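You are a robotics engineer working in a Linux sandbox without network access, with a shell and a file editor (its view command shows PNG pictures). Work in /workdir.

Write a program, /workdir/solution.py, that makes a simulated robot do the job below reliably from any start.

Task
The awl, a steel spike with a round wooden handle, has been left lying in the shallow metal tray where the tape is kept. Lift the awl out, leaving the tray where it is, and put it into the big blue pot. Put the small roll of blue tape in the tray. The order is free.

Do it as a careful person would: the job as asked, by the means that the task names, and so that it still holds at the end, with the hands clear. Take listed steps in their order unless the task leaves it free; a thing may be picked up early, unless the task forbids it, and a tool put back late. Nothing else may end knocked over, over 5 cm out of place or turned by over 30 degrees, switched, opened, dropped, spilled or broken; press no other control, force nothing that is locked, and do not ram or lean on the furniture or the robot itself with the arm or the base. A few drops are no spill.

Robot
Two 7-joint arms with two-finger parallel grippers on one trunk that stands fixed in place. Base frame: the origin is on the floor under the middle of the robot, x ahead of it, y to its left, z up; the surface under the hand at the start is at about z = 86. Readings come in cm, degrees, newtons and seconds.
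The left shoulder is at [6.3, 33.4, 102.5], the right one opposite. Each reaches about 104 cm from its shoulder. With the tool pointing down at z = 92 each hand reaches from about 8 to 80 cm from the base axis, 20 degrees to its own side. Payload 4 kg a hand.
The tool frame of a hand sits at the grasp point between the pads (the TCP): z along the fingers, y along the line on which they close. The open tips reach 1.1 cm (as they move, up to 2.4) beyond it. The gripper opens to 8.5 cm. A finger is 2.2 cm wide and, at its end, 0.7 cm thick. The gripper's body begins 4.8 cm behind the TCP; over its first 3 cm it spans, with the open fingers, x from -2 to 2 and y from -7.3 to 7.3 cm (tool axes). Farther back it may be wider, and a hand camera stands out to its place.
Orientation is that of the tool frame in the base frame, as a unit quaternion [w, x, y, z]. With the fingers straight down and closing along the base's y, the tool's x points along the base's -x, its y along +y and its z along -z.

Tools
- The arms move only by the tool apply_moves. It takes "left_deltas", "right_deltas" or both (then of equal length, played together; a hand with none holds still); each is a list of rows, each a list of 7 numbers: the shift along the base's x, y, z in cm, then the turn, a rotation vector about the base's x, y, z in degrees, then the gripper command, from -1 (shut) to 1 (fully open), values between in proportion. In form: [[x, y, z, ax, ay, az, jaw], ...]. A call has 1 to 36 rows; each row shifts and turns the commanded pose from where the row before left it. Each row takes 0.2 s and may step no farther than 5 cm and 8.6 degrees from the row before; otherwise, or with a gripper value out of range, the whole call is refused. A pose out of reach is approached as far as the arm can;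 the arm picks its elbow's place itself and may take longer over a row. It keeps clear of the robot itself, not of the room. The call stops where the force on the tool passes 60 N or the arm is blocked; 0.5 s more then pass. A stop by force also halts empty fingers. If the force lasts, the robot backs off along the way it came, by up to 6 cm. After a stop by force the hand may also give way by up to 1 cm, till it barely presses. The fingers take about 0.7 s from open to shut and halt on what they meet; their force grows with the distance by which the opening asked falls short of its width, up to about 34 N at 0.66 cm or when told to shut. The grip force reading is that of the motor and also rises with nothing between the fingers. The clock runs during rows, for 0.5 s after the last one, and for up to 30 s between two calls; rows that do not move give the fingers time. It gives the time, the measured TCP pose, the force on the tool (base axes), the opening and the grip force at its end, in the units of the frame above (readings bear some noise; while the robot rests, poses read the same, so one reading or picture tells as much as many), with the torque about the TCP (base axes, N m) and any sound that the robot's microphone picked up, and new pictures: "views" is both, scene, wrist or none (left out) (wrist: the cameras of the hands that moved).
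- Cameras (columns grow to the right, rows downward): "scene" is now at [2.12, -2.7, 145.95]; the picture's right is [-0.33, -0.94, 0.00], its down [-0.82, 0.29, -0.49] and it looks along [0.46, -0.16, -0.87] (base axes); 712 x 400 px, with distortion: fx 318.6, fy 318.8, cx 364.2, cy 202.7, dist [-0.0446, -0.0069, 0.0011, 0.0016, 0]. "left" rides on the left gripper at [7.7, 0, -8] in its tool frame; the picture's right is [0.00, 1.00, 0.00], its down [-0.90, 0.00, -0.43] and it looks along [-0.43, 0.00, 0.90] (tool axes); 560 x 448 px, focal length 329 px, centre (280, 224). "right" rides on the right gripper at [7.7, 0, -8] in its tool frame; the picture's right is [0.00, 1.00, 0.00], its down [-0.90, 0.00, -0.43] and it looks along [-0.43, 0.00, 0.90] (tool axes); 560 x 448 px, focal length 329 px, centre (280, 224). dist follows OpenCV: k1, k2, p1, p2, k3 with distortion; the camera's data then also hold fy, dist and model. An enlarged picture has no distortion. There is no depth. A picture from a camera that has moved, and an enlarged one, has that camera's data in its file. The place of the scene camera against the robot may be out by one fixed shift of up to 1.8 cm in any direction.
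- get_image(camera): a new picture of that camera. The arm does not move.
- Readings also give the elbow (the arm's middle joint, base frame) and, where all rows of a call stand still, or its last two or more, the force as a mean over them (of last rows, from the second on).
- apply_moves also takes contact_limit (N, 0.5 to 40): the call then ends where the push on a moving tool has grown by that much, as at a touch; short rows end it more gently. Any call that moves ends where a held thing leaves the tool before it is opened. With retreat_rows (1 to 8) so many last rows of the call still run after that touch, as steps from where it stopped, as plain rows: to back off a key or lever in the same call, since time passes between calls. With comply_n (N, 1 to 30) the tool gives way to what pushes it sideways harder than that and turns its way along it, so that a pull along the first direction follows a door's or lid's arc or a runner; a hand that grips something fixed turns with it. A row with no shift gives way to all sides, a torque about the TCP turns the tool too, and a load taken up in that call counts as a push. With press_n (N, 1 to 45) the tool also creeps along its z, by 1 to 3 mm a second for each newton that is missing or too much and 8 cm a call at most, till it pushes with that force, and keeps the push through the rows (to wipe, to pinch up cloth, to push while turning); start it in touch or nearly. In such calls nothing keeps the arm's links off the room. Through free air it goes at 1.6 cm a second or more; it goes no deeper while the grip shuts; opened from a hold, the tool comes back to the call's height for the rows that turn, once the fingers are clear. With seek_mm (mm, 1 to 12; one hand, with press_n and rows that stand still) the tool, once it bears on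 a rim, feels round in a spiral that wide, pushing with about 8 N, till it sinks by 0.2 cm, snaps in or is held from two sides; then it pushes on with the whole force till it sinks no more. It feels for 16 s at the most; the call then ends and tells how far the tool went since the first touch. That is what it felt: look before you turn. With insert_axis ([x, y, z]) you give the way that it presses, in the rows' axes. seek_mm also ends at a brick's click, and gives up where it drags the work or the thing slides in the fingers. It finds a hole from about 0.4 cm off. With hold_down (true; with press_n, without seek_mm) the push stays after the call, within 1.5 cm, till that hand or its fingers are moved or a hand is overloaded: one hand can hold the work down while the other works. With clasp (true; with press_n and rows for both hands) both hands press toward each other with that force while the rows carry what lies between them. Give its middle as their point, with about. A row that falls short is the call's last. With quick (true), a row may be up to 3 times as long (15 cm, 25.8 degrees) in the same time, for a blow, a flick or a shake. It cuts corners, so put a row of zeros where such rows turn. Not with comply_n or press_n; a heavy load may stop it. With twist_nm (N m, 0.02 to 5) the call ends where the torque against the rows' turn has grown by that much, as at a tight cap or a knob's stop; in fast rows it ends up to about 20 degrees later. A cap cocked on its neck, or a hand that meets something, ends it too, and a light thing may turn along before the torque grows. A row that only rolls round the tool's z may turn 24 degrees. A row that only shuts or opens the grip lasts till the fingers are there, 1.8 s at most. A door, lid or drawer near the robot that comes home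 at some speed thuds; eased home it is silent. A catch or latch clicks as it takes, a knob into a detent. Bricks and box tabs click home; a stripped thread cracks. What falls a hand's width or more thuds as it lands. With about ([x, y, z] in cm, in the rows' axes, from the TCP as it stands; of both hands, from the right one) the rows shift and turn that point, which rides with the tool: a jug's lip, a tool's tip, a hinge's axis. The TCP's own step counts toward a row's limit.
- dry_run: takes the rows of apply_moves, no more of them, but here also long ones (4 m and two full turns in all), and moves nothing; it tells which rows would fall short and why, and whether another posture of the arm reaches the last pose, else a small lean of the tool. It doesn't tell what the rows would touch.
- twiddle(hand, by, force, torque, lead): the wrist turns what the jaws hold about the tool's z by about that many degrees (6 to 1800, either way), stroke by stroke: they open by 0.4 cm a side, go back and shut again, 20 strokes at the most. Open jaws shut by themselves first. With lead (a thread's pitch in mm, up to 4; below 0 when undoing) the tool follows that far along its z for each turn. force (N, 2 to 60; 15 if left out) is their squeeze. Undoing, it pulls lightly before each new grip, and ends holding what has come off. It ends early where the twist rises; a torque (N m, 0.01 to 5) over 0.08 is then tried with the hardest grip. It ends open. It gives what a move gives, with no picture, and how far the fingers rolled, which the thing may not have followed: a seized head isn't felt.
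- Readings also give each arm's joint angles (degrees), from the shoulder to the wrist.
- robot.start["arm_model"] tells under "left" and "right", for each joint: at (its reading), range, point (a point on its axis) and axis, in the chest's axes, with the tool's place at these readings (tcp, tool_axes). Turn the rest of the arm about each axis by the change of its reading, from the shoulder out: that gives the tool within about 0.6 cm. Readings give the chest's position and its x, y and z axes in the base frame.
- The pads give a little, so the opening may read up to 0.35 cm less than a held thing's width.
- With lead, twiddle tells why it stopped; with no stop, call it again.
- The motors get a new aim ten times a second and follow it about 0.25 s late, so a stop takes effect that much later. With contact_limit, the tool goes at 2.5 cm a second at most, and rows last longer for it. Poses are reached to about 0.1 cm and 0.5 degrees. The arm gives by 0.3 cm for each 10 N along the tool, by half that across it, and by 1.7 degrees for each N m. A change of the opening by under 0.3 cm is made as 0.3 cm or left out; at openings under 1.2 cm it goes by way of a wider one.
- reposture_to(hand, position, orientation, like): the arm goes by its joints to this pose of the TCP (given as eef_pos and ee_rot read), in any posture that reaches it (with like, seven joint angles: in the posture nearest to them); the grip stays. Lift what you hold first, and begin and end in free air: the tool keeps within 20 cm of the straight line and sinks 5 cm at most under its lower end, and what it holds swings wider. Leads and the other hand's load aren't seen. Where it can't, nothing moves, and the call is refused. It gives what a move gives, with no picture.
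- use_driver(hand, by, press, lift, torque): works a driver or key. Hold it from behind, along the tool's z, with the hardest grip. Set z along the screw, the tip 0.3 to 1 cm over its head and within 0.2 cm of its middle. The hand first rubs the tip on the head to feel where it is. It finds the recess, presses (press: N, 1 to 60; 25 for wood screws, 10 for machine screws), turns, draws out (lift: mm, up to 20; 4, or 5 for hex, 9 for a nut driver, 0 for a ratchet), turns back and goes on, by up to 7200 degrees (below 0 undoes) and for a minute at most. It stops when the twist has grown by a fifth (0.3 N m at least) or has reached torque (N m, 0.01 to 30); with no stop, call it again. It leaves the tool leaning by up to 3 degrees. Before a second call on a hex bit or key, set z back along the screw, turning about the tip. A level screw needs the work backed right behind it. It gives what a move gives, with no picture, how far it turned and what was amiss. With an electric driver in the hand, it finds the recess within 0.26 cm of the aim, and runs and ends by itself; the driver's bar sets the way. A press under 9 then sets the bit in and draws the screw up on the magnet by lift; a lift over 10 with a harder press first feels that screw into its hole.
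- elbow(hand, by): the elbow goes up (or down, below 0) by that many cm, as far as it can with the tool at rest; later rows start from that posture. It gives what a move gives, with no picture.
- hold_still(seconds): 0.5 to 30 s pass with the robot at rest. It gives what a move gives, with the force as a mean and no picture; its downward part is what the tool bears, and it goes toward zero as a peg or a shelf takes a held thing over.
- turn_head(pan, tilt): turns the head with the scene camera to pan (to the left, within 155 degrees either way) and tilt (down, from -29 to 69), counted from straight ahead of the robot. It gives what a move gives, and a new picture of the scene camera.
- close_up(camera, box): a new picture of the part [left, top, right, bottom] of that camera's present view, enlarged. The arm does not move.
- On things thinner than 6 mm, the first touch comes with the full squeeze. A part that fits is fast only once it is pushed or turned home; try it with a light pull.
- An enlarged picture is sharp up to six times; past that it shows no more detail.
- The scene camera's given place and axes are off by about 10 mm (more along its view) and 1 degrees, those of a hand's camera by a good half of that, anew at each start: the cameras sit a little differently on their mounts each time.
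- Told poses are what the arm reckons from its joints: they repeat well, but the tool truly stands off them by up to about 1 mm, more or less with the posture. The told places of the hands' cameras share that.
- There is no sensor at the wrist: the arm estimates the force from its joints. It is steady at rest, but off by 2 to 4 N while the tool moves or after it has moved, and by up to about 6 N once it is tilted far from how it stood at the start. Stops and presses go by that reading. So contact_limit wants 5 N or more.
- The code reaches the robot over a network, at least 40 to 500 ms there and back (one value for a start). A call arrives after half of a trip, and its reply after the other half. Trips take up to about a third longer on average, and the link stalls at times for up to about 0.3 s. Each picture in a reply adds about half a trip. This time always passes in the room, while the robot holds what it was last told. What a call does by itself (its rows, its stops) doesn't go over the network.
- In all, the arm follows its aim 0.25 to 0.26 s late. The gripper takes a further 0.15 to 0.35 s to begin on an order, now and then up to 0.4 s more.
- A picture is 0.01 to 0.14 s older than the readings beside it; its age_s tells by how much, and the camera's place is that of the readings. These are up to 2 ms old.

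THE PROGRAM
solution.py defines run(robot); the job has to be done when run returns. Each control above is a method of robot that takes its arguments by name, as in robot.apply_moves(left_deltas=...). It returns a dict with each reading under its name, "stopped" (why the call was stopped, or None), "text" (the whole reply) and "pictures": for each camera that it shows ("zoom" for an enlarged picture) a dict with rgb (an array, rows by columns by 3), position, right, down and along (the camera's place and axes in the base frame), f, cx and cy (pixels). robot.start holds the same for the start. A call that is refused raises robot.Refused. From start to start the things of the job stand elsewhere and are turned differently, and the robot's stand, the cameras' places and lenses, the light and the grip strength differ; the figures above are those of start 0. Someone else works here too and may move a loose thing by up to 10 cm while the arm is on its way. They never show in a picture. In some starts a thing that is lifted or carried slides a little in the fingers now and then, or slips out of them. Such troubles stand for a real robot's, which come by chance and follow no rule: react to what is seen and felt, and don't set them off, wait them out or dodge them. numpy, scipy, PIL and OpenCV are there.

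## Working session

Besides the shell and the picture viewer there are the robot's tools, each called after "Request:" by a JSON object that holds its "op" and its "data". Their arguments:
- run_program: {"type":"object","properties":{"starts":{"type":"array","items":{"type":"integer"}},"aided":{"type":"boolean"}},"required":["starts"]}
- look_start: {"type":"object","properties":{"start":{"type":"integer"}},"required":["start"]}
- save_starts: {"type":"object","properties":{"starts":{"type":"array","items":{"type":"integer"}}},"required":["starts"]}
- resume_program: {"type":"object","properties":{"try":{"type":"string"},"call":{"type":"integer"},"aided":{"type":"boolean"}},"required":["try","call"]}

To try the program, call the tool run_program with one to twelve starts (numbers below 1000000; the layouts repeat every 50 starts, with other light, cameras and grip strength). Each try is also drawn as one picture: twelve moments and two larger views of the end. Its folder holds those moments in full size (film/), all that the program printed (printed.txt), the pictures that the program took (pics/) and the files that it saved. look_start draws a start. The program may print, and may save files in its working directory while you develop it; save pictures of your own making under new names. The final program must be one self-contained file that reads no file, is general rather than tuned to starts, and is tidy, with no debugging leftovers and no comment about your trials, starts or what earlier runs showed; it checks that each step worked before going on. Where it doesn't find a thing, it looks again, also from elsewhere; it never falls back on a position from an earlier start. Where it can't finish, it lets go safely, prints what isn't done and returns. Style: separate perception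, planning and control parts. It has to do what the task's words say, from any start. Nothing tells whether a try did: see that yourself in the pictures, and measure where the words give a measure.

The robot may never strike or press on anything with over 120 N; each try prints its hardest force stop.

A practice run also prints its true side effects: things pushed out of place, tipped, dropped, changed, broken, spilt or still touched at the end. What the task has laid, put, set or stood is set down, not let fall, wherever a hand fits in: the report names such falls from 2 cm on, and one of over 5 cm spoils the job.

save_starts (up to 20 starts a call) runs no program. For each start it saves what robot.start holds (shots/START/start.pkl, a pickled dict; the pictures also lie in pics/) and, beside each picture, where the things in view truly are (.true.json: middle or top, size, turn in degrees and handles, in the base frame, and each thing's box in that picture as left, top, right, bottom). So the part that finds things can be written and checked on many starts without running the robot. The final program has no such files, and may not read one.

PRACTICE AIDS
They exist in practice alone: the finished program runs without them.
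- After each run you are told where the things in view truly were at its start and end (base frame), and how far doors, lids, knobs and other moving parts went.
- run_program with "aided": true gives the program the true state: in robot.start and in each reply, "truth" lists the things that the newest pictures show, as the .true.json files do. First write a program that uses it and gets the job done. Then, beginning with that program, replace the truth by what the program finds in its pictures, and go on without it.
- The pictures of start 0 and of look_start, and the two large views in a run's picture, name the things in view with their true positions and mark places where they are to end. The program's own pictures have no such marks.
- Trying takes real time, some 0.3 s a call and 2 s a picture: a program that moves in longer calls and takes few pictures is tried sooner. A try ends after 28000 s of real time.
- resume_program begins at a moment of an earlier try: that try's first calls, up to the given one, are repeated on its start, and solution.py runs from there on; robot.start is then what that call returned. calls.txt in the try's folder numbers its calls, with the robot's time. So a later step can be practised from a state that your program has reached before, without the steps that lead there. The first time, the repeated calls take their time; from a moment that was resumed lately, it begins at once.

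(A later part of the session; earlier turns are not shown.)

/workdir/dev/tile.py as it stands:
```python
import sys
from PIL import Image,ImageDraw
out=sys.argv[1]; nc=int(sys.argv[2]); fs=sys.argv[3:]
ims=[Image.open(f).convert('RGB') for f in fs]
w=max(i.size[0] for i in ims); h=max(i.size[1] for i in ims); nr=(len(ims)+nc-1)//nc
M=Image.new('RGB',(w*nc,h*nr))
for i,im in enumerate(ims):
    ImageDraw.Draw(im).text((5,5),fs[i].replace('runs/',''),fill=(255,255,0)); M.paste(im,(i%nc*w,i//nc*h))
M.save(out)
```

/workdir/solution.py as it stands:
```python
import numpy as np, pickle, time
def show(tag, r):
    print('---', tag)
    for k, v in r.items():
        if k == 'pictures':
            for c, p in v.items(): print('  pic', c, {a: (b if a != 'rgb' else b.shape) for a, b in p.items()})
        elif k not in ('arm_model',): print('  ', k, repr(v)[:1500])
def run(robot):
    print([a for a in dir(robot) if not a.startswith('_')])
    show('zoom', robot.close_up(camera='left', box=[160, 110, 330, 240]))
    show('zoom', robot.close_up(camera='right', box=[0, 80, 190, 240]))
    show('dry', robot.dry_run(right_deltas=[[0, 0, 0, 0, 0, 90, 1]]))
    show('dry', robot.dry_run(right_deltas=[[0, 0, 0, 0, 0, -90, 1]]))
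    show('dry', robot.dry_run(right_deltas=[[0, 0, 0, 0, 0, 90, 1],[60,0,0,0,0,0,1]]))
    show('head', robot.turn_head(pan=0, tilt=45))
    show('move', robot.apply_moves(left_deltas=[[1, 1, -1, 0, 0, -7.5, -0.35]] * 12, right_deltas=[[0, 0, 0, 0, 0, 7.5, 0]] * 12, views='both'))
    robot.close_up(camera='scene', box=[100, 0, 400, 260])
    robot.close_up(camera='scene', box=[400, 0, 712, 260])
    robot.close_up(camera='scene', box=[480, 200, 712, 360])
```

View /workdir/dev/t.png

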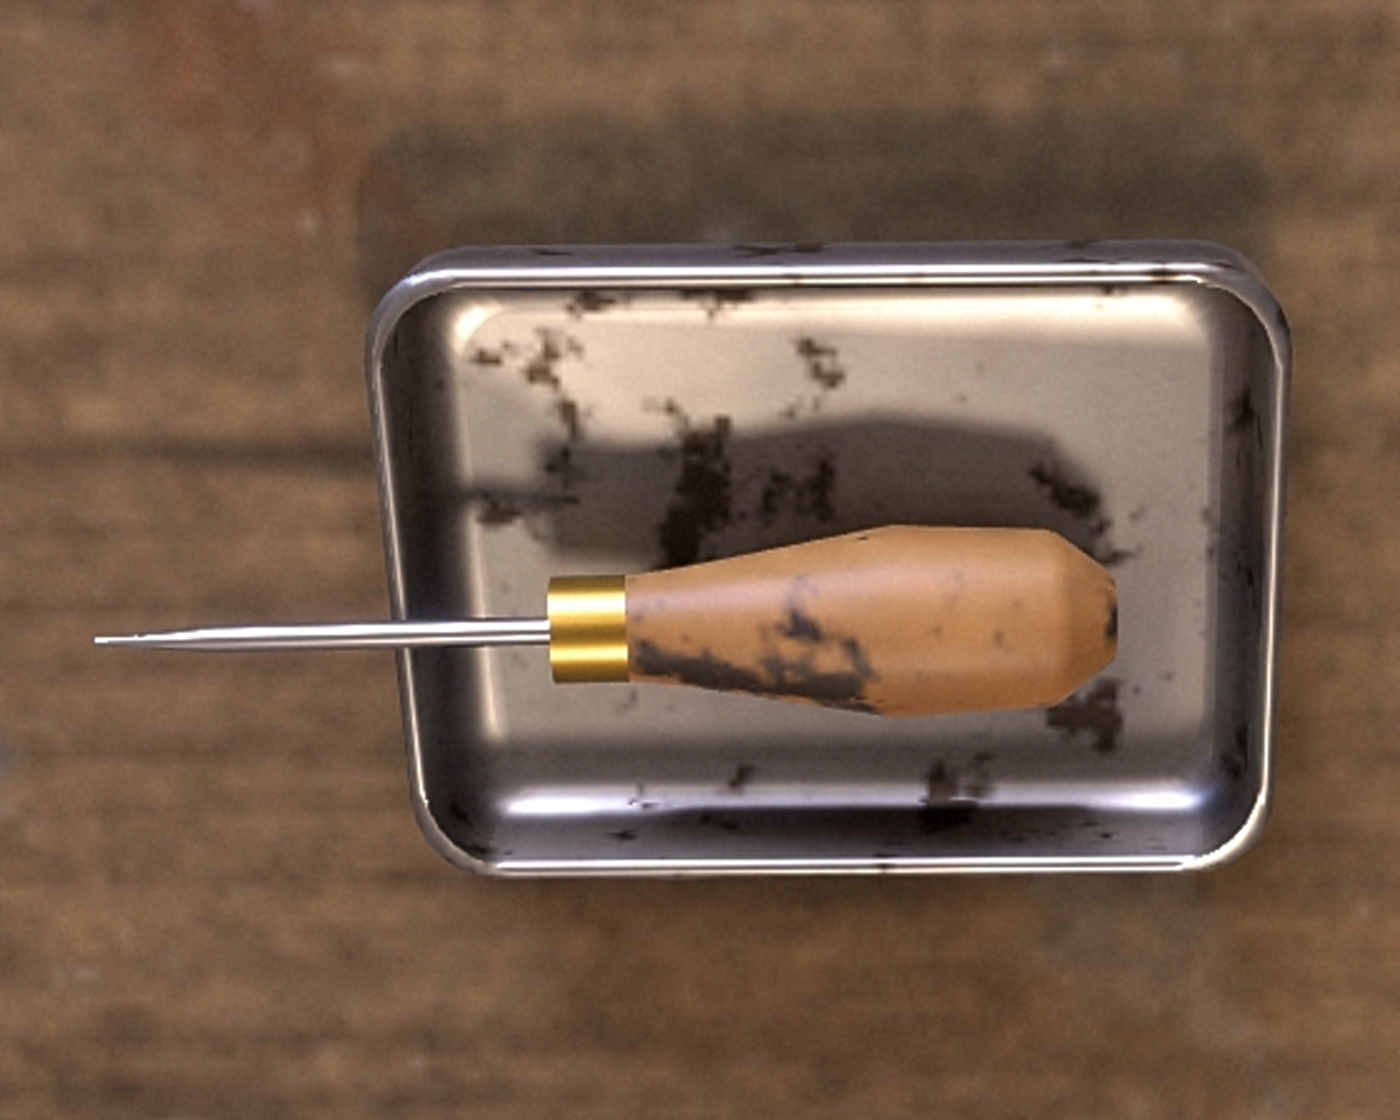

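```bash
cd /workdir; cat > dev/aided1.py <<'E'
import numpy as np, pickle
from scipy.spatial.transform import Rotation as Rot

UP = np.array([0., 0., 1.])
DOWN = np.diag([-1., 1., -1.])
TABLE = 86.0
def unit(v): v = np.asarray(v, float); return v / np.linalg.norm(v)
def rot(axis, deg): return Rot.from_rotvec(unit(axis) * np.radians(deg)).as_matrix()
def wrap(a): return (a + 180) % 360 - 180
def azim(v): return np.degrees(np.arctan2(v[1], v[0]))
def heading(a): return np.array([np.cos(np.radians(a)), np.sin(np.radians(a)), 0.])

def split(R):
    z = R[:, 2]; ax = np.cross(-UP, z); s = np.linalg.norm(ax)
    lean = ax / s * np.arctan2(s, -z[2]) if s > 1e-9 else np.zeros(3)
    flat = Rot.from_rotvec(-lean).as_matrix() @ R @ DOWN
    return lean, azim(flat[:, 0])
def join(lean, yaw): return Rot.from_rotvec(lean).as_matrix() @ rot(UP, yaw) @ DOWN

class Link:
    def __init__(s, robot): s.robot = robot; s.r = dict(robot.start); s.n = 0; s.log = []
    def call(s, name, tag='', **kw):
        r = getattr(s.robot, name)(**kw); s.n += 1
        s.r.update(r)
        if name != 'dry_run':
            s.log.append((s.n, tag, {k: v for k, v in r.items() if k != 'pictures'}))
        extra = [l for l in r['text'].split('\n') if not l.startswith(('left_', 'right_', 'chest', 'head pan', 'time', 'truth'))]
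        th = {t['name']: (t['centre'], t.get('yaw'), t.get('tilt')) for t in r.get('truth', []) if 'centre' in t and t['name'] in ('awl', 'slop pot', 'insulating tape', 'scrap tray')}
        print(s.n, name, tag, r.get('time'), r['stopped'], extra, th if name != 'dry_run' else '')
        return r
    def truth(s, name):
        return [t for t in s.r['truth'] if t['name'] == name and 'centre' in t][0]

class Arm:
    def __init__(s, link, side):
        s.link, s.side = link, side; s.sign = 1 if side == 'left' else -1
        s.shoulder = np.array([6., 33. * s.sign, 102.5]); s.jaw = 1.0
    @property
    def pos(s): return np.array(s.link.r[s.side + '_eef_pos'])
    @property
    def R(s):
        w, x, y, z = s.link.r[s.side + '_ee_rot']; return Rot.from_quat([x, y, z, w]).as_matrix()
    @property
    def width(s): return s.link.r[s.side + '_gripper_width']
    def yaw_of(s, p, R):
        mid = azim(p - 31 * R[:, 2] - s.shoulder) + 180 * s.sign
        lean, yaw = split(R); return lean, mid + wrap(yaw - mid)
    def rows(s, way, step=3.0, turn=7.0):
        p0, R0 = s.pos, s.R; rows = []
        for p1, R1 in way:
            l0, y0 = s.yaw_of(p0, R0); l1, y1 = s.yaw_of(p1, R1)
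            ang = np.hypot(np.degrees(np.linalg.norm(l1 - l0)), y1 - y0) * 1.1
            n = max(1, int(np.ceil(max(np.linalg.norm(p1 - p0) / step, ang / turn))))
            Rp = R0
            for k in range(1, n + 1):
                t = k / n; Rk = join(l0 + t * (l1 - l0), y0 + t * (y1 - y0))
                rows.append([*((p1 - p0) / n), *Rot.from_matrix(Rk @ Rp.T).as_rotvec(degrees=True), s.jaw]); Rp = Rk
            p0, R0 = p1, R1
        return [[float(x) for x in r] for r in rows]
    def play(s, rows, tag='', views=None, **kw):
        while rows:
            part, rows = rows[:36], rows[36:]
            k = dict(kw); k[s.side + '_deltas'] = part
            if views and not rows: k['views'] = views
            r = s.link.call('apply_moves', tag, **k)
            print('     ', s.side, r[s.side + '_eef_pos'], 'w', s.width, 'F', r[s.side + '_ft_force'], r[s.side + '_finger_force'], 'q', r[s.side + '_joint angles'], 'elbow', r[s.side + '_elbow'])
            if r['stopped']: break
        return r
    def go(s, way, tag='', step=3.0, turn=7.0, **kw):
        r = s.play(s.rows(way, step, turn), tag, **kw)
        print('      err', (s.pos - way[-1][0]).round(2), Rot.from_matrix(s.R @ way[-1][1].T).as_rotvec(degrees=True).round(1))
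        return r
    def grip(s, width, tag='', **kw):
        s.jaw = float(np.clip(width / 4.25 - 1, -1, 1)); return s.play([[0, 0, 0, 0, 0, 0, s.jaw]] * 3, tag, **kw)

def run(robot):
    L = Link(robot); left, right = Arm(L, 'left'), Arm(L, 'right')
    try: job(L, left, right)
    finally: pickle.dump(L.log, open('log.pkl', 'wb'))

def job(L, left, right):
    L.call('turn_head', pan=0, tilt=52)
    Z = np.zeros(3)
    left.go([(np.array([36, 26, 113.]), join(np.radians([0, 15, 0]), 45))], 'cal', views='wrist')
    left.go([(np.array([36, 40, 113.]), join(np.radians([-15, 0, 0]), 100))], 'cal', views='wrist')
    right.go([(np.array([38, -14, 113.]), join(np.radians([0, 15, 0]), -45))], 'cal', views='wrist')
    a = L.truth('awl')
    d = heading(a['yaw']) * np.cos(np.radians(7.2)) + UP * np.sin(np.radians(7.2))
    tip = np.array(a['centre']) + 6.8 * d
    R = rot(np.cross(-UP, d), 25) @ join(Z, a['yaw'])
    right.go([(tip - 10.7 * d + 13 * UP, join(Z, a['yaw']))], 'look', views='both')
    a = L.truth('awl')
    d = heading(a['yaw']) * np.cos(np.radians(7.2)) + UP * np.sin(np.radians(7.2))
    tip = np.array(a['centre']) + 6.8 * d
    R = rot(np.cross(-UP, d), 25) @ join(Z, a['yaw'])
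    g = tip - 10.8 * d - 1.6 * R[:, 2]
    right.jaw = 0.0
    right.go([(g + 5 * UP, R)], 'hover', views='both')
    right.go([(g, R)], 'down', step=1.0, contact_limit=8, views='wrist')
    right.grip(0, 'shut', views='both')
    tip_t, d_t = right.R.T @ (tip - right.pos), right.R.T @ d
    right.go([(g + 6 * UP, R)], 'lift', step=1.5, views='both')
    def hold(tip, az, phi):
        dd = -UP * np.cos(np.radians(phi)) + heading(az) * np.sin(np.radians(phi))
        Rr = rot(UP, az - a['yaw']) @ R
        dn = Rr @ d_t
        Rr = rot(np.cross(dn, dd), np.degrees(np.arccos(dn @ dd))) @ Rr
        return tip - Rr @ tip_t, Rr
    c = np.array([*L.truth('slop pot')['centre'][:2], TABLE]); az = -100
    right.go([(g + 15 * UP, R), hold(c + 14 * UP - 4 * heading(az), az, 65)], 'carry', views='both')
    c = np.array([*L.truth('slop pot')['centre'][:2], TABLE])
    right.go([hold(c + 12 * UP + 3 * heading(az), az, 40)], 'over', step=2, views='both')
    c = np.array([*L.truth('slop pot')['centre'][:2], TABLE])
    right.go([hold(c + 4 * UP + 3.3 * heading(az), az, 38)], 'in', step=1.5, views='both', contact_limit=8)
    right.go([hold(c + 1.0 * UP + 4.0 * heading(az), az, 39)], 'in', step=1, views='both', contact_limit=8)
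    right.grip(3.6, 'open', views='both')
    right.go([(right.pos - 3 * right.R[:, 2], right.R), (right.pos - 3 * right.R[:, 2] + 6 * UP, right.R)], 'out', step=1.5)
    right.jaw = 1.0
    right.go([(c + 24 * UP - 4 * heading(az + 180), join(Z, az))], 'check', views='both')
    L.call('close_up', camera='right', box=[180, 70, 380, 230])
    right.go([(np.array([34, -42, 115.]), join(Z, -90))], 'park', views='scene')
    t = np.array(L.truth('insulating tape')['centre'])
    yaw = azim(t - left.shoulder) + 70
    left.go([(t + 13 * UP, join(Z, yaw))], 'look', views='both')
    t = np.array(L.truth('insulating tape')['centre'])
    g = np.array([t[0], t[1], TABLE + 2.2])
    left.go([(g + 4 * UP, join(Z, yaw))], 'hover', views='both')
    left.go([(g, join(Z, yaw))], 'down', step=1, contact_limit=8, views='wrist')
    left.grip(0, 'shut', views='both')
    left.go([(g + 5 * UP, join(Z, yaw))], 'lift', step=1.5, views='wrist')
    y = np.array(L.truth('scrap tray')['centre']); p = np.array([y[0], y[1], g[2] + 0.5])
    left.go([(p + 4.5 * UP + [7, 0, 0], join(Z, 0))], 'carry', views='both')
    left.go([(p + 4.5 * UP, join(Z, 0))], 'over', views='both')
    left.go([(p, join(Z, 0))], 'set', step=1, contact_limit=8, views='wrist')
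    left.grip(7.3, 'open')
    left.go([(p + 13 * UP, join(Z, 0))], 'check', views='both')
E
cp dev/aided1.py solution.py
```

```text
(no output)
```

Request:
{"op": "run_program", "data": {"starts": [0], "aided": true}}

```text
start 0: the program ran to its end; ended at 69 s after 28 calls; force stops 0; side effects: none; picture: runs/004_start0/film.png
truly, at the start (base frame, cm): awl middle [39.6, 7.0, 88.1], turned -91.0 degrees; slop pot middle [39.8, -41.7, 91.0], turned 35.0 degrees; insulating tape middle [33.8, 27.6, 86.9], turned 28.0 degrees; scrap tray top [39.0, 10.0, 86.4], turned -90.0 degrees; scrap tray middle [39.0, 10.0, 87.1], turned -90.0 degrees; wire brush middle [54.6, 3.0, 87.8], turned -87.0 degrees; mixing cup middle [62.0, -31.0, 89.0], turned -90.0 degrees; stirring stick middle [59.0, -41.0, 86.1], turned -15.0 degrees; middle bench drawer middle [45.1, 4.0, 73.9], slid to 0.0 (shut 0.0, open 33.0)
truly, at the end (base frame, cm): awl middle [39.8, -41.5, 91.1], turned -93.0 degrees; slop pot middle [39.9, -41.6, 91.0], turned 35.0 degrees; insulating tape middle [36.0, 26.8, 86.9], turned 15.0 degrees; scrap tray top [39.1, 9.3, 86.4], turned -89.0 degrees; scrap tray middle [39.1, 9.3, 87.1], turned -89.0 degrees; wire brush middle [54.6, 3.0, 87.8], turned -87.0 degrees; middle bench drawer middle [45.1, 4.0, 73.9], slid to 0.0 (shut 0.0, open 33.0); blue mop brush middle [71.4, 6.0, 86.8], turned -86.0 degrees; sponge middle [70.0, 24.0, 87.6]; stirring stick middle [59.0, -41.0, 86.1], turned -15.0 degrees; water jug middle [62.0, -57.0, 93.2], turned 10.0 degrees; mixing cup middle [62.0, -31.0, 89.0], turned -90.0 degrees; right bench drawer middle [45.1, -44.7, 73.9], slid to 0.0 (shut 0.0, open 33.0)
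truly, parts that move: middle bench drawer slides from 0 (shut) to 330 (open) mm: 0 at the start, 0 to 0 on the way, 0 at the end; left bench drawer slides from 0 (shut) to 330 (open) mm: 0 at the start, 0 to 0 on the way, 0 at the end; right bench drawer slides from 0 (shut) to 330 (open) mm: 0 at the start, 0 to 0 on the way, 0 at the end
 86.9], 15.0, 0), 'scrap tray': ([39.0, 10.0, 87.1], -90.0, 0)}
      left [33.72, 27.63, 93.15] w 0.0 F [1.2, -1.2, -0.5] 26.5 q [16.6, 5.5, 6.8, 124.6, -1.2, 49.9, 111.8] elbow [10.1, 32.29, 144.41]
      err [-0.08  0.03 -0.05] [-0.4 -0.1  0.1]
24 apply_moves carry 60.4 None ["left joints allow a turn about the tool's z of: [80.0, -360.0]"] {'awl': ([39.8, -41.5, 91.1], -93.0, 44), 'slop pot': ([39.9, -41.6, 91.0], 35.0, 0), 'insulating tape': ([36.0, 26.8, 86.9], 15.0, 0), 'scrap tray': ([39.0, 10.0, 87.1], -90.0, 0)}
      left [46.03, 9.99, 93.06] w 0.0 F [0.3, -0.5, -0.2] 26.4 q [25.0, 27.2, -7.4, 93.5, 4.5, 59.4, 146.3] elbow [23.59, 25.41, 139.89]
      err [ 0.03 -0.01 -0.14] [ 0.3 -0.3 -0.1]
25 apply_moves over 61.8 None ["left joints allow a turn about the tool's z of: [100.0, -360.0]"] {'awl': ([39.8, -41.5, 91.1], -93.0, 44), 'slop pot': ([39.9, -41.6, 91.0], 35.0, 0), 'insulating tape': ([36.0, 26.8, 86.9], 15.0, 0), 'scrap tray': ([39.0, 10.0, 87.1], -90.0, 0)}
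      left [39.02, 10.03, 93.3] w 0.0 F [0.7, -0.5, 0.8] 25.9 q [27.3, 20.2, -9.6, 104.6, 3.8, 55.2, 141.5] elbow [19.09, 26.9, 142.0]
      err [0.02 0.03 0.1 ] [-0.3 -0.2  0.1]
26 apply_moves set 64.7 None ["left joints allow a turn about the tool's z of: [100.0, -360.0]"] {'awl': ([39.8, -41.5, 91.1], -93.0, 44), 'slop pot': ([39.9, -41.6, 91.0], 35.0, 0), 'insulating tape': ([36.0, 26.8, 86.9], 15.0, 0), 'scrap tray': ([39.0, 10.0, 87.1], -90.0, 0)}
      left [39.0, 9.97, 88.77] w 0.0 F [0.4, 0.7, 4.1] 23.7 q [27.6, 24.7, -9.6, 107.8, 5.2, 48.4, 140.1] elbow [21.71, 25.4, 140.82]
      err [ 0.   -0.03  0.07] [0.2 0.5 0.1]
27 apply_moves open 67.1 None ["left joints allow a turn about the tool's z of: [100.0, -360.0]"] {'awl': ([39.8, -41.5, 91.1], -93.0, 44), 'slop pot': ([39.9, -41.6, 91.0], 35.0, 0), 'insulating tape': ([36.0, 26.8, 86.9], 15.0, 0), 'scrap tray': ([39.1, 9.3, 87.1], -89.0, 0)}
      left [38.97, 9.96, 88.62] w 7.32 F [-0.5, 0.9, 0.4] 0.0 q [27.7, 24.8, -9.6, 108.1, 5.4, 47.9, 139.8] elbow [21.8, 25.3, 140.69]
28 apply_moves check 68.9 None ["left joints allow a turn about the tool's z of: [40.0, -360.0]"] {'awl': ([39.8, -41.5, 91.1], -93.0, 44), 'slop pot': ([39.9, -41.6, 91.0], 35.0, 0), 'insulating tape': ([36.0, 26.8, 86.9], 15.0, 0), 'scrap tray': ([39.1, 9.3, 87.1], -89.0, 0)}
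      left [39.03, 10.04, 101.77] w 7.32 F [0.5, -0.4, -0.6] 0.1 q [27.4, 15.1, -9.4, 94.5, 2.6, 70.7, 142.6] elbow [15.89, 28.5, 143.09]
      err [0.03 0.04 0.07] [0.1 0.1 0.1]
```

```bash
cd /workdir; sed -e "s/'scrap tray': (\[39.0, 10.0, 87.1\], -90.0, 0)//; s/'slop pot': (\[39.8, -41.7, 91.0\], 35.0, 0), //; s/'insulating tape': (\[33.8, 27.6, 86.9\], 28.0, 0), //; s/joints allow a turn about the tool's z of//" runs/004_start0/printed.txt | head -72; ls runs/004_start0/pics | grep -v json | tr '\n' ' '
```

```text
1 turn_head  1.4 None [] {'awl': ([39.6, 7.0, 88.1], -91.0, 11), }
2 apply_moves cal 3.7 None ["left : [50.0, -340.0]"] {'awl': ([39.6, 7.0, 88.1], -91.0, 11), }
      left [35.97, 26.03, 112.99] w 8.52 F [1.0, -1.6, 0.1] 0.1 q [19.5, 9.6, 11.4, 82.4, -4.0, 102.9, 126.6] elbow [12.91, 31.09, 143.91]
      err [-0.03  0.03 -0.01] [ 0.  -0.1  0.1]
3 apply_moves cal 6.5 None ["left : [60.0, -280.0]"] {'awl': ([39.6, 7.0, 88.1], -91.0, 11), }
      left [35.99, 40.03, 112.97] w 8.52 F [1.1, -0.4, -0.2] 0.0 q [0.1, 2.4, 28.6, 90.8, -14.3, 94.2, 108.3] elbow [8.11, 33.59, 144.5]
      err [-0.01  0.03 -0.03] [ 0.1 -0.1  0.1]
4 apply_moves cal 8.9 None ["right : [290.0, -110.0]"] {'awl': ([39.6, 7.0, 88.1], -91.0, 11), }
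      right [37.96, -13.95, 112.97] w 8.52 F [0.6, -0.9, 0.4] 0.0 q [-7.8, 26.7, -57.1, 70.2, 11.5, 104.9, 88.5] elbow [24.12, -36.29, 140.29]
      err [-0.04  0.05 -0.03] [-0.2  0.  -0. ]
5 apply_moves look 11.8 None ["right : [220.0, -170.0]"] {'awl': ([39.6, 7.0, 88.1], -91.0, 11), }
      right [39.66, 10.83, 100.6] w 8.52 F [-0.6, 0.2, -0.1] 0.0 q [35.3, 39.6, -35.9, 63.7, 22.3, 83.0, 22.0] elbow [28.01, -18.19, 135.08]
      err [-0.01 -0.04 -0.01] [-0.1 -0.2  0.2]
6 apply_moves hover 13.9 None ["right : [210.0, -160.0]"] {'awl': ([39.6, 7.0, 88.1], -91.0, 11), }
      right [39.7, 11.59, 94.03] w 4.32 F [-0.2, -0.4, 0.2] 0.0 q [52.5, 59.9, -25.8, 36.5, 31.4, 109.7, 22.8] elbow [28.6, -4.59, 123.8]
      err [ 0.02 -0.05 -0.02] [ 0.   0.2 -0.1]
7 apply_moves down 17.0 stopped in row 5 (right hand): the force on the tool changed by as much as was asked; the commanded pose now lies on the row's line, as far along as the tool got ["right : [210.0, -160.0]", "stopped in row 5 (right hand): the force on the tool changed by as much as was asked; the commanded pose now lies on the row's line, as far along as the tool got"] {'awl': ([39.6, 7.0, 88.1], -91.0, 11), }
      right [39.7, 11.63, 89.82] w 4.32 F [-2.0, 1.1, 0.6] 0.1 q [51.9, 61.2, -25.3, 41.9, 31.3, 103.5, 20.3] elbow [29.12, -4.39, 122.98]
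      err [ 0.02 -0.01  0.77] [-0.  -0.4 -0.1]
8 apply_moves shut 19.0 None ["right : [210.0, -160.0]"] {'awl': ([39.7, 7.0, 88.1], -91.0, 13), }
      right [39.71, 11.64, 89.83] w 2.57 F [-0.8, 1.4, 0.0] 33.4 q [51.9, 61.2, -25.3, 41.9, 31.3, 103.5, 20.3] elbow [29.11, -4.5, 123.02]
9 apply_moves lift 20.7 None ["right : [210.0, -160.0]"] {'awl': ([39.7, 7.0, 93.3], -90.0, 13), }
      right [39.67, 11.66, 95.0] w 2.57 F [0.0, 0.1, -0.9] 34.1 q [53.0, 59.5, -24.9, 35.4, 31.1, 110.8, 23.9] elbow [28.22, -4.49, 124.01]
      err [-0.01  0.02 -0.05] [0.1 0.1 0.4]
10 apply_moves carry 23.1 None ['right hand out of reach, approached as far as the arm can: row 3 (row 3: joint 6 at its end (1 is at the shoulder); short by 1.2 cm and 0.0 degrees)', "right : [220.0, -140.0]"] {'awl': ([39.6, 6.9, 98.9], -91.0, 13), }
      right [39.59, 11.57, 100.59] w 2.57 F [-1.0, -0.6, 0.0] 33.6 q [63.2, 57.5, 17.4, 26.3, 0.7, 117.4, 38.1] elbow [22.61, -1.49, 124.9]
      err [-2.54 40.31 -6.22] [-32.2   2.7   8.9]
11 apply_moves over 29.2 None ["right : [330.0, -50.0]"] {'awl': ([40.2, -40.5, 103.2], -100.0, 53), }
      right [40.39, -39.47, 108.11] w 2.57 F [-2.9, 0.0, 0.2] 34.1 q [0.3, 14.8, 46.8, 96.2, -35.9, 95.3, 130.9] elbow [17.19, -33.68, 143.02]
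      err [ 0.12 -0.16  0.06] [0.1 0.1 0.1]
12 apply_moves in 33.3 None ["right : [340.0, -40.0]"] {'awl': ([40.0, -40.8, 95.3], -99.0, 54), }
      right [40.12, -39.94, 100.25] w 2.57 F [-1.0, 0.2, 0.5] 34.3 q [-4.8, 20.9, 44.3, 105.7, -39.8, 86.4, 142.7] elbow [21.31, -35.0, 141.59]
      err [-0.04  0.02  0.02] [-0.2 -0.2  0.3]
13 apply_moves in 35.4 None ["right : [350.0, -30.0]"] {'awl': ([40.0, -41.4, 92.2], -100.0, 54), }
      right [40.15, -40.4, 97.12] w 2.57 F [-1.1, -0.2, 0.8] 33.7 q [-5.1, 24.3, 45.1, 108.1, -41.6, 83.5, 146.6] elbow [23.62, -35.29, 140.6]
      err [ 0.08  0.07 -0.02] [ 0.3  0.3 -0.2]
14 apply_moves open 37.5 None ["right : [350.0, -30.0]"] {'awl': ([39.8, -41.5, 91.1], -93.0, 44), 'slop pot': ([39.9, -41.6, 91.0], 35.0, 0), }
      right [40.15, -40.4, 97.14] w 3.65 F [-1.1, -0.1, 1.0] 0.2 q [-5.1, 24.3, 45.1, 108.1, -41.6, 83.5, 146.6] elbow [23.62, -35.29, 140.6]
15 apply_moves out 39.6 None ["right : [330.0, -40.0]"] {'awl': ([39.8, -41.5, 91.1], -93.0, 44), 'slop pot': ([39.9, -41.6, 91.0], 35.0, 0), }
      right [39.88, -42.14, 105.67] w 3.65 F [-1.1, 0.7, 0.9] 0.1 q [-6.1, 18.4, 45.5, 97.3, -36.7, 95.0, 137.6] elbow [19.52, -35.2, 142.28]
      err [ 0.   -0.1   0.03] [-0.1 -0.1 -0. ]
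16 apply_moves check 41.5 None ["right : [340.0, -70.0]"] {'awl': ([39.8, -41.5, 91.1], -93.0, 44), 'slop pot': ([39.9, -41.6, 91.0], 35.0, 0), }
      right [39.06, -45.57, 110.0] w 8.52 F [0.6, 0.3, -0.2] 0.0 q [19.1, 6.0, 45.3, 91.8, -4.2, 83.9, 106.8] elbow [10.81, -32.1, 144.3]
      err [-0.05  0.07  0.  ] [-0.2  0.   0.2]
17 close_up  None None ['2.80 times; it has an f, cx and cy of its own'] {'awl': ([39.8, -41.5, 91.1], -93.0, 44), 'slop pot': ([39.9, -41.6, 91.0], 35.0, 0), }
18 apply_moves park 43.4 None ["right : [280.0, -70.0]"] {'awl': ([39.8, -41.5, 91.1], -93.0, 44), 'slop pot': ([39.9, -41.6, 91.0], 35.0, 0), }
      right [33.96, -42.05, 114.98] w 8.52 F [-0.8, -0.7, -0.2] 0.0 q [24.6, -4.9, 39.1, 91.1, 2.9, 92.8, 104.3] elbow [3.4, -34.9, 144.4]
      err [-0.04 -0.05 -0.02] [ 0.2  0.  -0.2]
19 apply_moves look 45.6 None ["left : [60.0, -280.0]"] {'awl': ([39.8, -41.5, 91.1], -93.0, 44), 'slop pot': ([39.9, -41.6, 91.0], 35.0, 0), }
      left [33.84, 27.54, 99.86] w 8.52 F [-0.4, 0.7, 1.0] 0.1 q [18.6, -0.1, 7.5, 116.0, 0.3, 64.1, 109.8] elbow [6.2, 33.5, 144.6]
      err [ 0.04 -0.06 -0.04] [0.3 0.  0.1]
20 apply_moves hover 47.1 None ["left : [60.0, -360.0]"] {'awl': ([39.8, -41.5, 91.1], -93.0, 44), 'slop pot': ([39.9, -41.6, 91.0], 35.0, 0), 'insulating tape': ([36.3, 26.6, 86.9], 27.0, 0), }
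      left [33.78, 27.71, 92.24] w 8.52 F [0.5, -0.4, 1.4] 0.1 q [17.4, 6.7, 7.5, 125.4, -1.1, 48.0, 111.6] elbow [10.9, 31.99, 144.31]
      err [-0.02  0.11  0.04] [0.1 0.1 0.2]
21 apply_moves down 49.8 stopped in row 5 (left hand): the force on the tool changed by as much as was asked; the commanded pose now lies on the row's line, as far along as the tool got ["left : [70.0, -360.0]", "stopped in row 5 (left hand): the force on the tool changed by as much as was asked; the commanded pose now lies on the row's line, as far along as the tool got"] {'awl': ([39.8, -41.5, 91.1], -93.0, 44), 'slop pot': ([39.9, -41.6, 91.0], 35.0, 0), 'insulating tape': ([38.4, 25.7, 86.9], 26.0, 0), }
      left [33.87, 27.52, 88.89] w 8.57 F [0.3, 0.7, 3.5] 0.2 q [16.2, 10.5, 6.9, 129.3, -2.8, 39.6, 114.0] elbow [13.6, 31.41, 143.78]
      err [ 0.07 -0.08  0.69] [-0.6 -0.5 -0.4]
22 apply_moves shut 56.1 None ["left : [70.0, -360.0]"] {'awl': ([39.8, -41.5, 91.1], -93.0, 44), 'slop pot': ([39.9, -41.6, 91.0], 35.0, 0), 'insulating tape': ([36.1, 26.8, 86.9], 15.0, 0), }
      left [33.85, 27.57, 88.95] w 2.47 F [1.1, -0.9, 4.7] 22.8 q [16.6, 10.8, 6.9, 128.8, -2.2, 40.6, 113.2] elbow [13.78, 31.31, 143.79]
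23 apply_moves lift 57.6 None ["left : [60.0, -290.0]"] {'awl': ([39.8, -41.5, 91.1], -93.0, 44), 'slop pot': ([39.9, -41.6, 91.0], 35.0, 0), 'insulating tape': ([36.0, 26.8, 86.9], 15.0, 0), }
      left [33.72, 27.63, 93.15] w 0.0 F [1.2, -1.2, -0.5] 26.5 q [16.6, 5.5, 6.8, 124.6, -1.2, 49.9, 111.8] elbow [10.1, 32.29, 144.41]
      err [-0.08  0.03 -0.05] [-0.4 -0.1  0.1]
24 apply_moves carry 60.4 None ["left : [80.0, -360.0]"] {'awl': ([39.8, -41.5, 91.1], -93.0, 44), 'slop pot': ([39.9, -41.6, 91.0], 35.0, 0), 'insulating tape': ([36.0, 26.8, 86.9], 15.0, 0), }
      left [46.03, 9.99, 93.06] w 0.0 F [0.3, -0.5, -0.2] 26.4 q [25.0, 27.2, -7.4, 93.5, 4.5, 59.4, 146.3] elbow [23.59, 25.41, 139.89]
      err [ 0.03 -0.01 -0.14] [ 0.3 -0.3 -0.1]
25 apply_moves over 61.8 None ["left : [100.0, -360.0]"] {'awl': ([39.8, -41.5, 91.1], -93.0, 44), 'slop pot': ([39.9, -41.6, 91.0], 35.0, 0), 'insulating tape': ([36.0, 26.8, 86.9], 15.0, 0), }
      left [39.02, 10.03, 93.3] w 0.0 F [0.7, -0.5, 0.8] 25.9 q [27.3, 20.2, -9.6, 104.6, 3.8, 55.2, 141.5] elbow [19.09, 26.9, 142.0]
      err [0.02 0.03 0.1 ] [-0.3 -0.2  0.1]
26 apply_moves set 64.7 None ["left : [100.0, -360.0]"] {'awl': ([39.8, -41.5, 91.1], -93.0, 44), 'slop pot': ([39.9, -41.6, 91.0], 35.0, 0), 'insulating tape': ([36.0, 26.8, 86.9], 15.0, 0), }
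      left [39.0, 9.97, 88.77] w 0.0 F [0.4, 0.7, 4.1] 23.7 q [27.6, 24.7, -9.6, 107.8, 5.2, 48.4, 140.1] elbow [21.71, 25.4, 140.82]
      err [ 0.   -0.03  0.07] [0.2 0.5 0.1]
27 apply_moves open 67.1 None ["left : [100.0, -360.0]"] {'awl': ([39.8, -41.5, 91.1], -93.0, 44), 'slop pot': ([39.9, -41.6, 91.0], 35.0, 0), 'insulating tape': ([36.0, 26.8, 86.9], 15.0, 0), 'scrap tray': ([39.1, 9.3, 87.1], -89.0, 0)}
000_left.png 000_right.png 000_scene.png 001_scene.png 002_left.png 003_left.png 005_right.png 006_right.png 006_scene.png 007_right.png 007_scene.png 008_right.png 009_right.png 009_scene.png 010_right.png 010_scene.png 011_right.png 011_scene.png 012_right.png 012_scene.png 013_right.png 013_scene.png 014_right.png 014_scene.png 015_right.png 015_scene.png 017_right.png 017_scene.png 018_zoom.png 019_scene.png 020_left.png 020_scene.png 021_left.png 021_scene.png 022_left.png 023_left.png 023_scene.png 024_left.png 025_left.png 025_scene.png 026_left.png 026_scene.png 027_left.png 030_left.png 030_scene.png 
```

View /workdir/runs/004_start0/film.png

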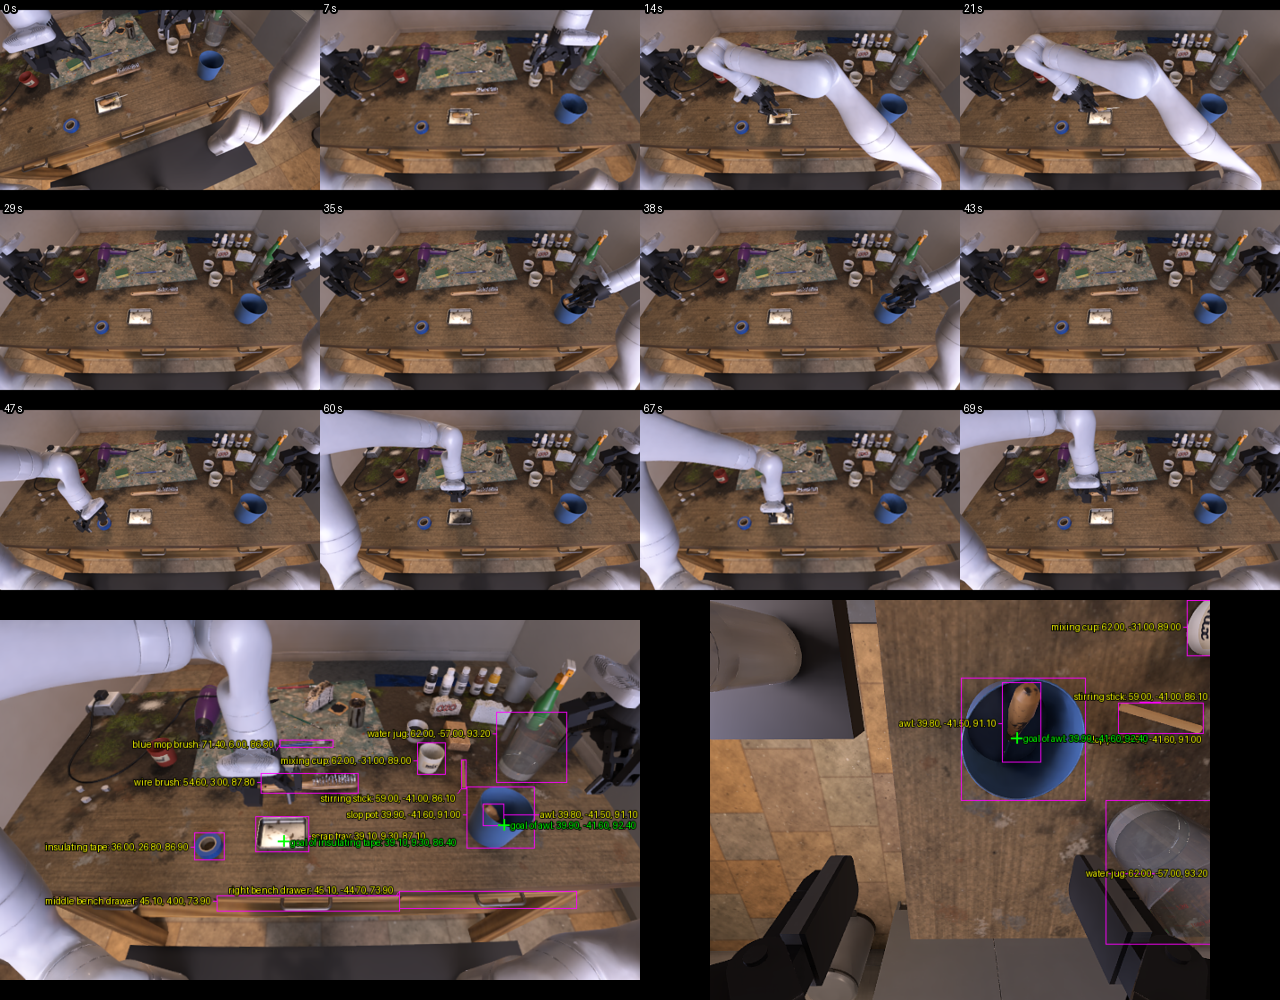

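```bash
cd /workdir; p=runs/004_start0/pics; python3 dev/tile.py dev/t.png 3 $p/006_right.png $p/007_right.png $p/008_right.png $p/009_right.png $p/011_right.png $p/012_right.png $p/013_right.png $p/014_right.png $p/015_right.png $p/018_zoom.png $p/020_left.png $p/021_left.png; ls runs/004_start0
```

```text
calls.txt
film
film.png
log.pkl
pics
printed.txt
solution.py
```

View /workdir/dev/t.png

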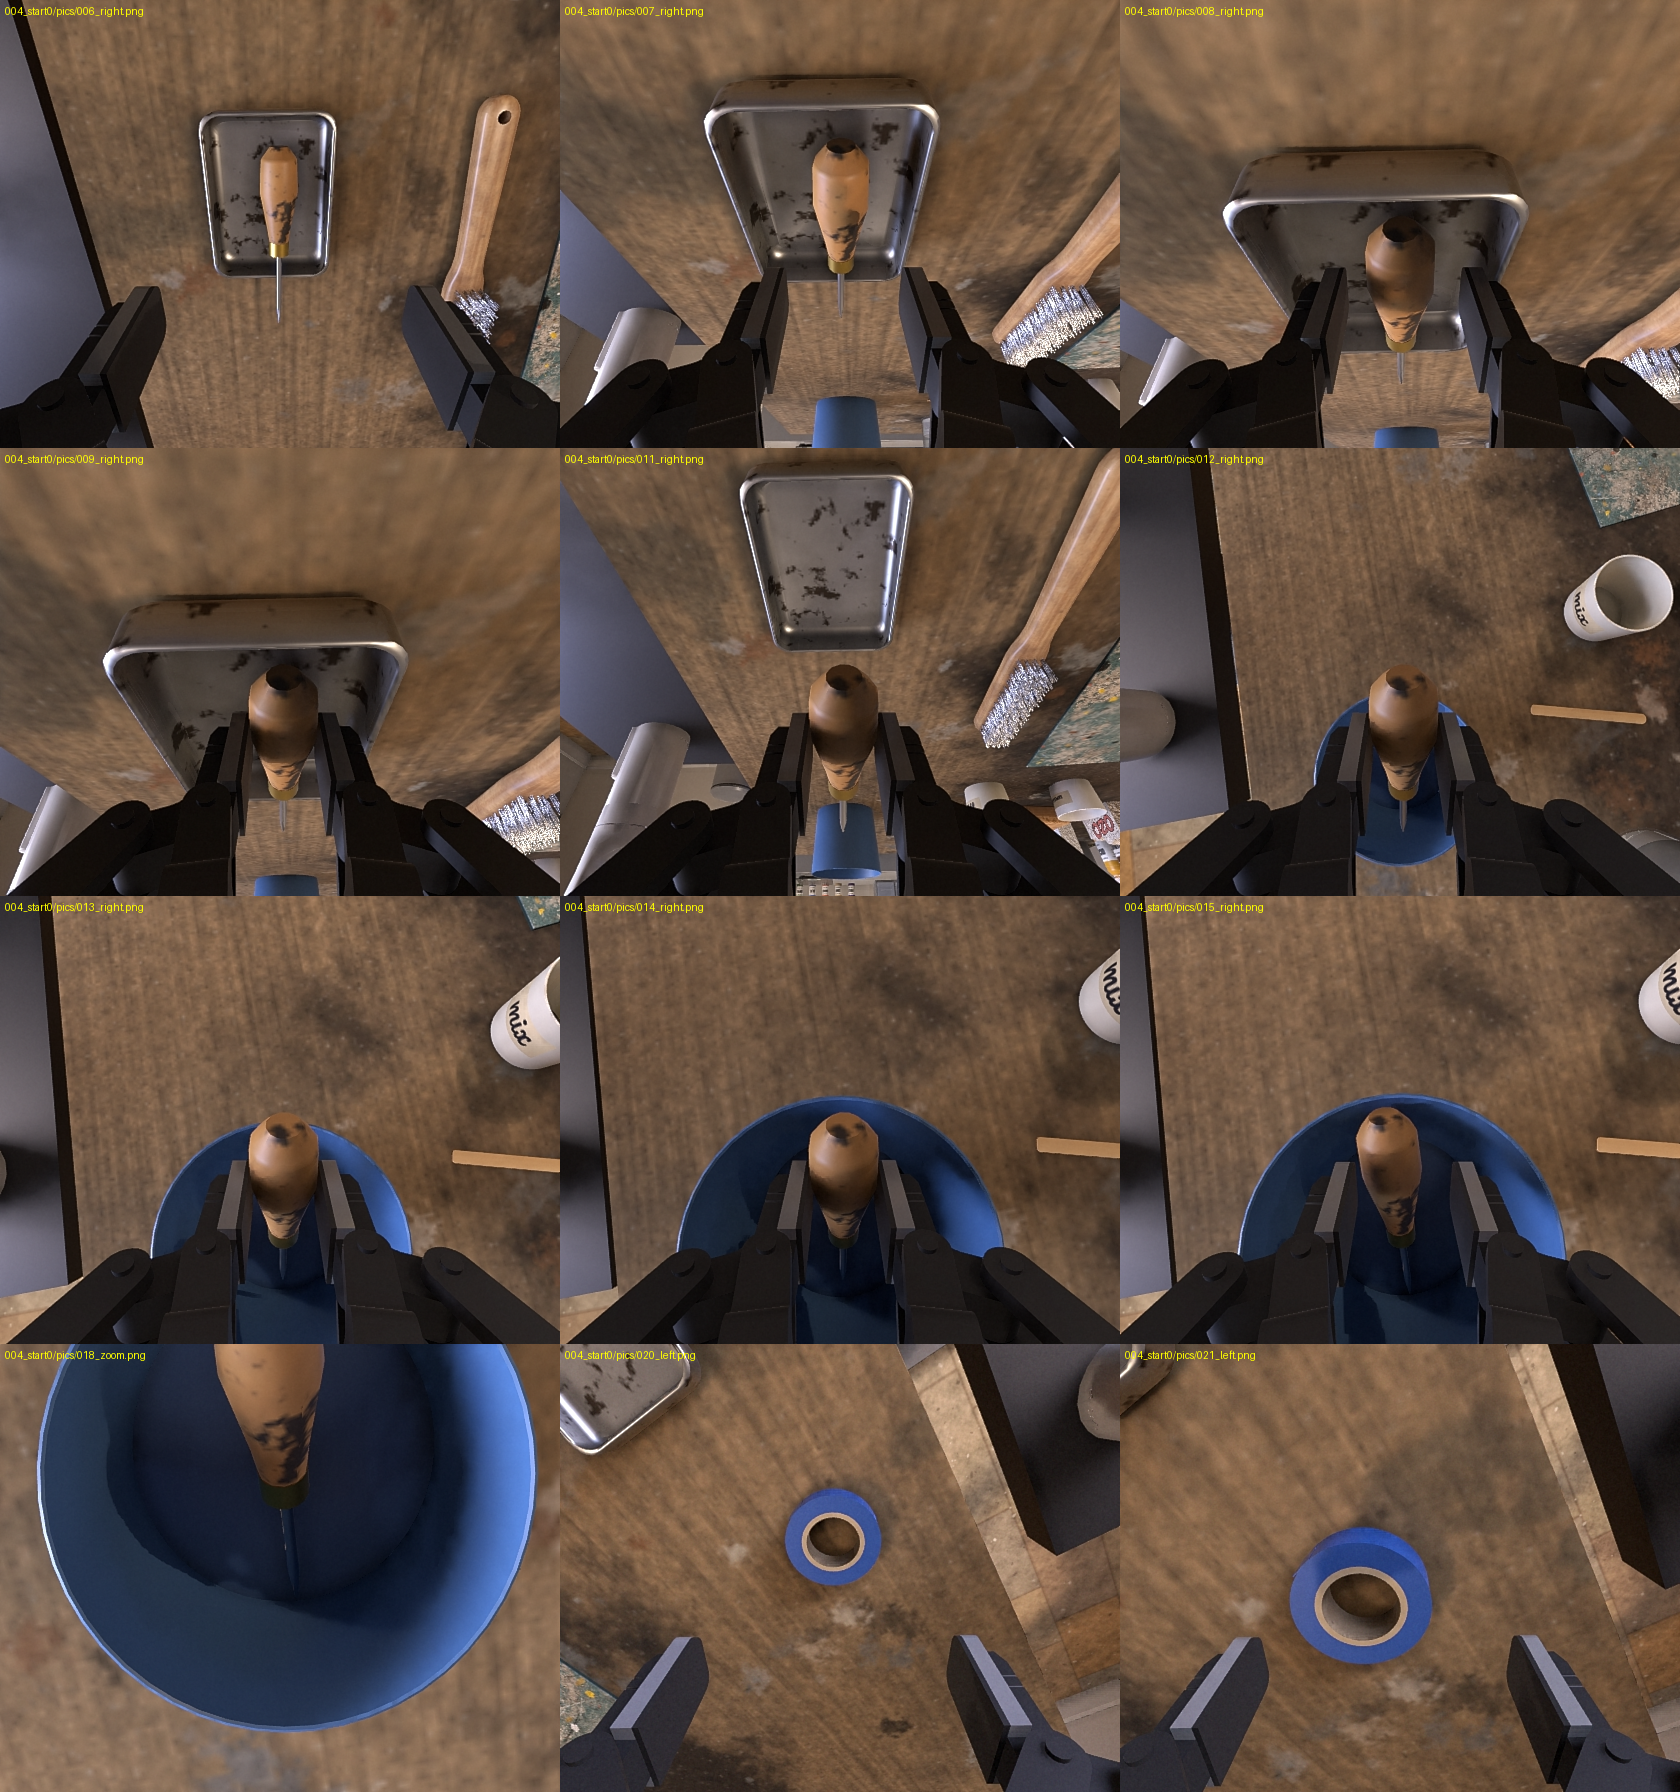

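```bash
cd /workdir; python3 - <<'E'
s=open('dev/aided1.py').read()
s=s[:s.index('def job(')]
s=s.replace("extra, th if name != 'dry_run' else '')","[e for e in extra if 'allow' not in e and 'stopped in' not in e], {k: v for k, v in th.items() if k in ('awl', 'scrap tray')})").replace("r['stopped'], [e","bool(r['stopped']), [e")
open('dev/base1.py','w').write(s)
open('solution.py','w').write(s+'''
def job(L, left, right):
    L.call('turn_head', pan=0, tilt=52)
    Z = np.zeros(3)
    left.go([(np.array([36, 42, 113.]), join(Z, 100))], 'park')
    a = L.truth('awl')
    d = heading(a['yaw']) * np.cos(np.radians(7.2)) + UP * np.sin(np.radians(7.2))
    tip = np.array(a['centre']) + 6.8 * d
    R = rot(np.cross(-UP, d), 20) @ join(Z, a['yaw'])
    g = tip - 10.8 * d - 1.6 * R[:, 2]
    right.go([(g + 10 * UP, R)], 'hover')
    for w in (3.2, 3.5, 3.8, 4.1):
        right.grip(w)
        right.go([(g + 2.5 * UP, R)], 'hover')
        right.go([(g - 1.0 * UP, R)], 'down %s' % w, step=0.2, contact_limit=6, views='wrist')
        right.go([(g + 3 * UP, R)], 'hover')
    p = np.array([36, -12, 89.5])
    right.go([(g + 8 * UP, R), (p + 5 * UP, join(Z, -90))])
    for w in (8.5, 7.3, 6.2, 3.6, 2.6):
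        right.grip(w)
        right.go([(p, join(Z, -90))], 'hover')
        right.go([(p - 3 * UP, join(Z, -90))], 'table %s' % w, step=0.2, contact_limit=6)
        right.go([(p, join(Z, -90))], 'hover')
    right.go([(np.array([45, -10, 112.]), join(Z, -90))], 'show')
    left.go([(np.array([45, 18, 112.]), join(np.radians([-65, 0, 0]), 270))], 'show', views='wrist')
    right.grip(3.6); L.call('get_image', camera='left')
    right.go([(np.array([45, -10, 112.]), join(Z, -180))], 'show'); L.call('get_image', camera='left')
    right.grip(7.3); L.call('get_image', camera='left')
''')
E
```

```text
(no output)
```

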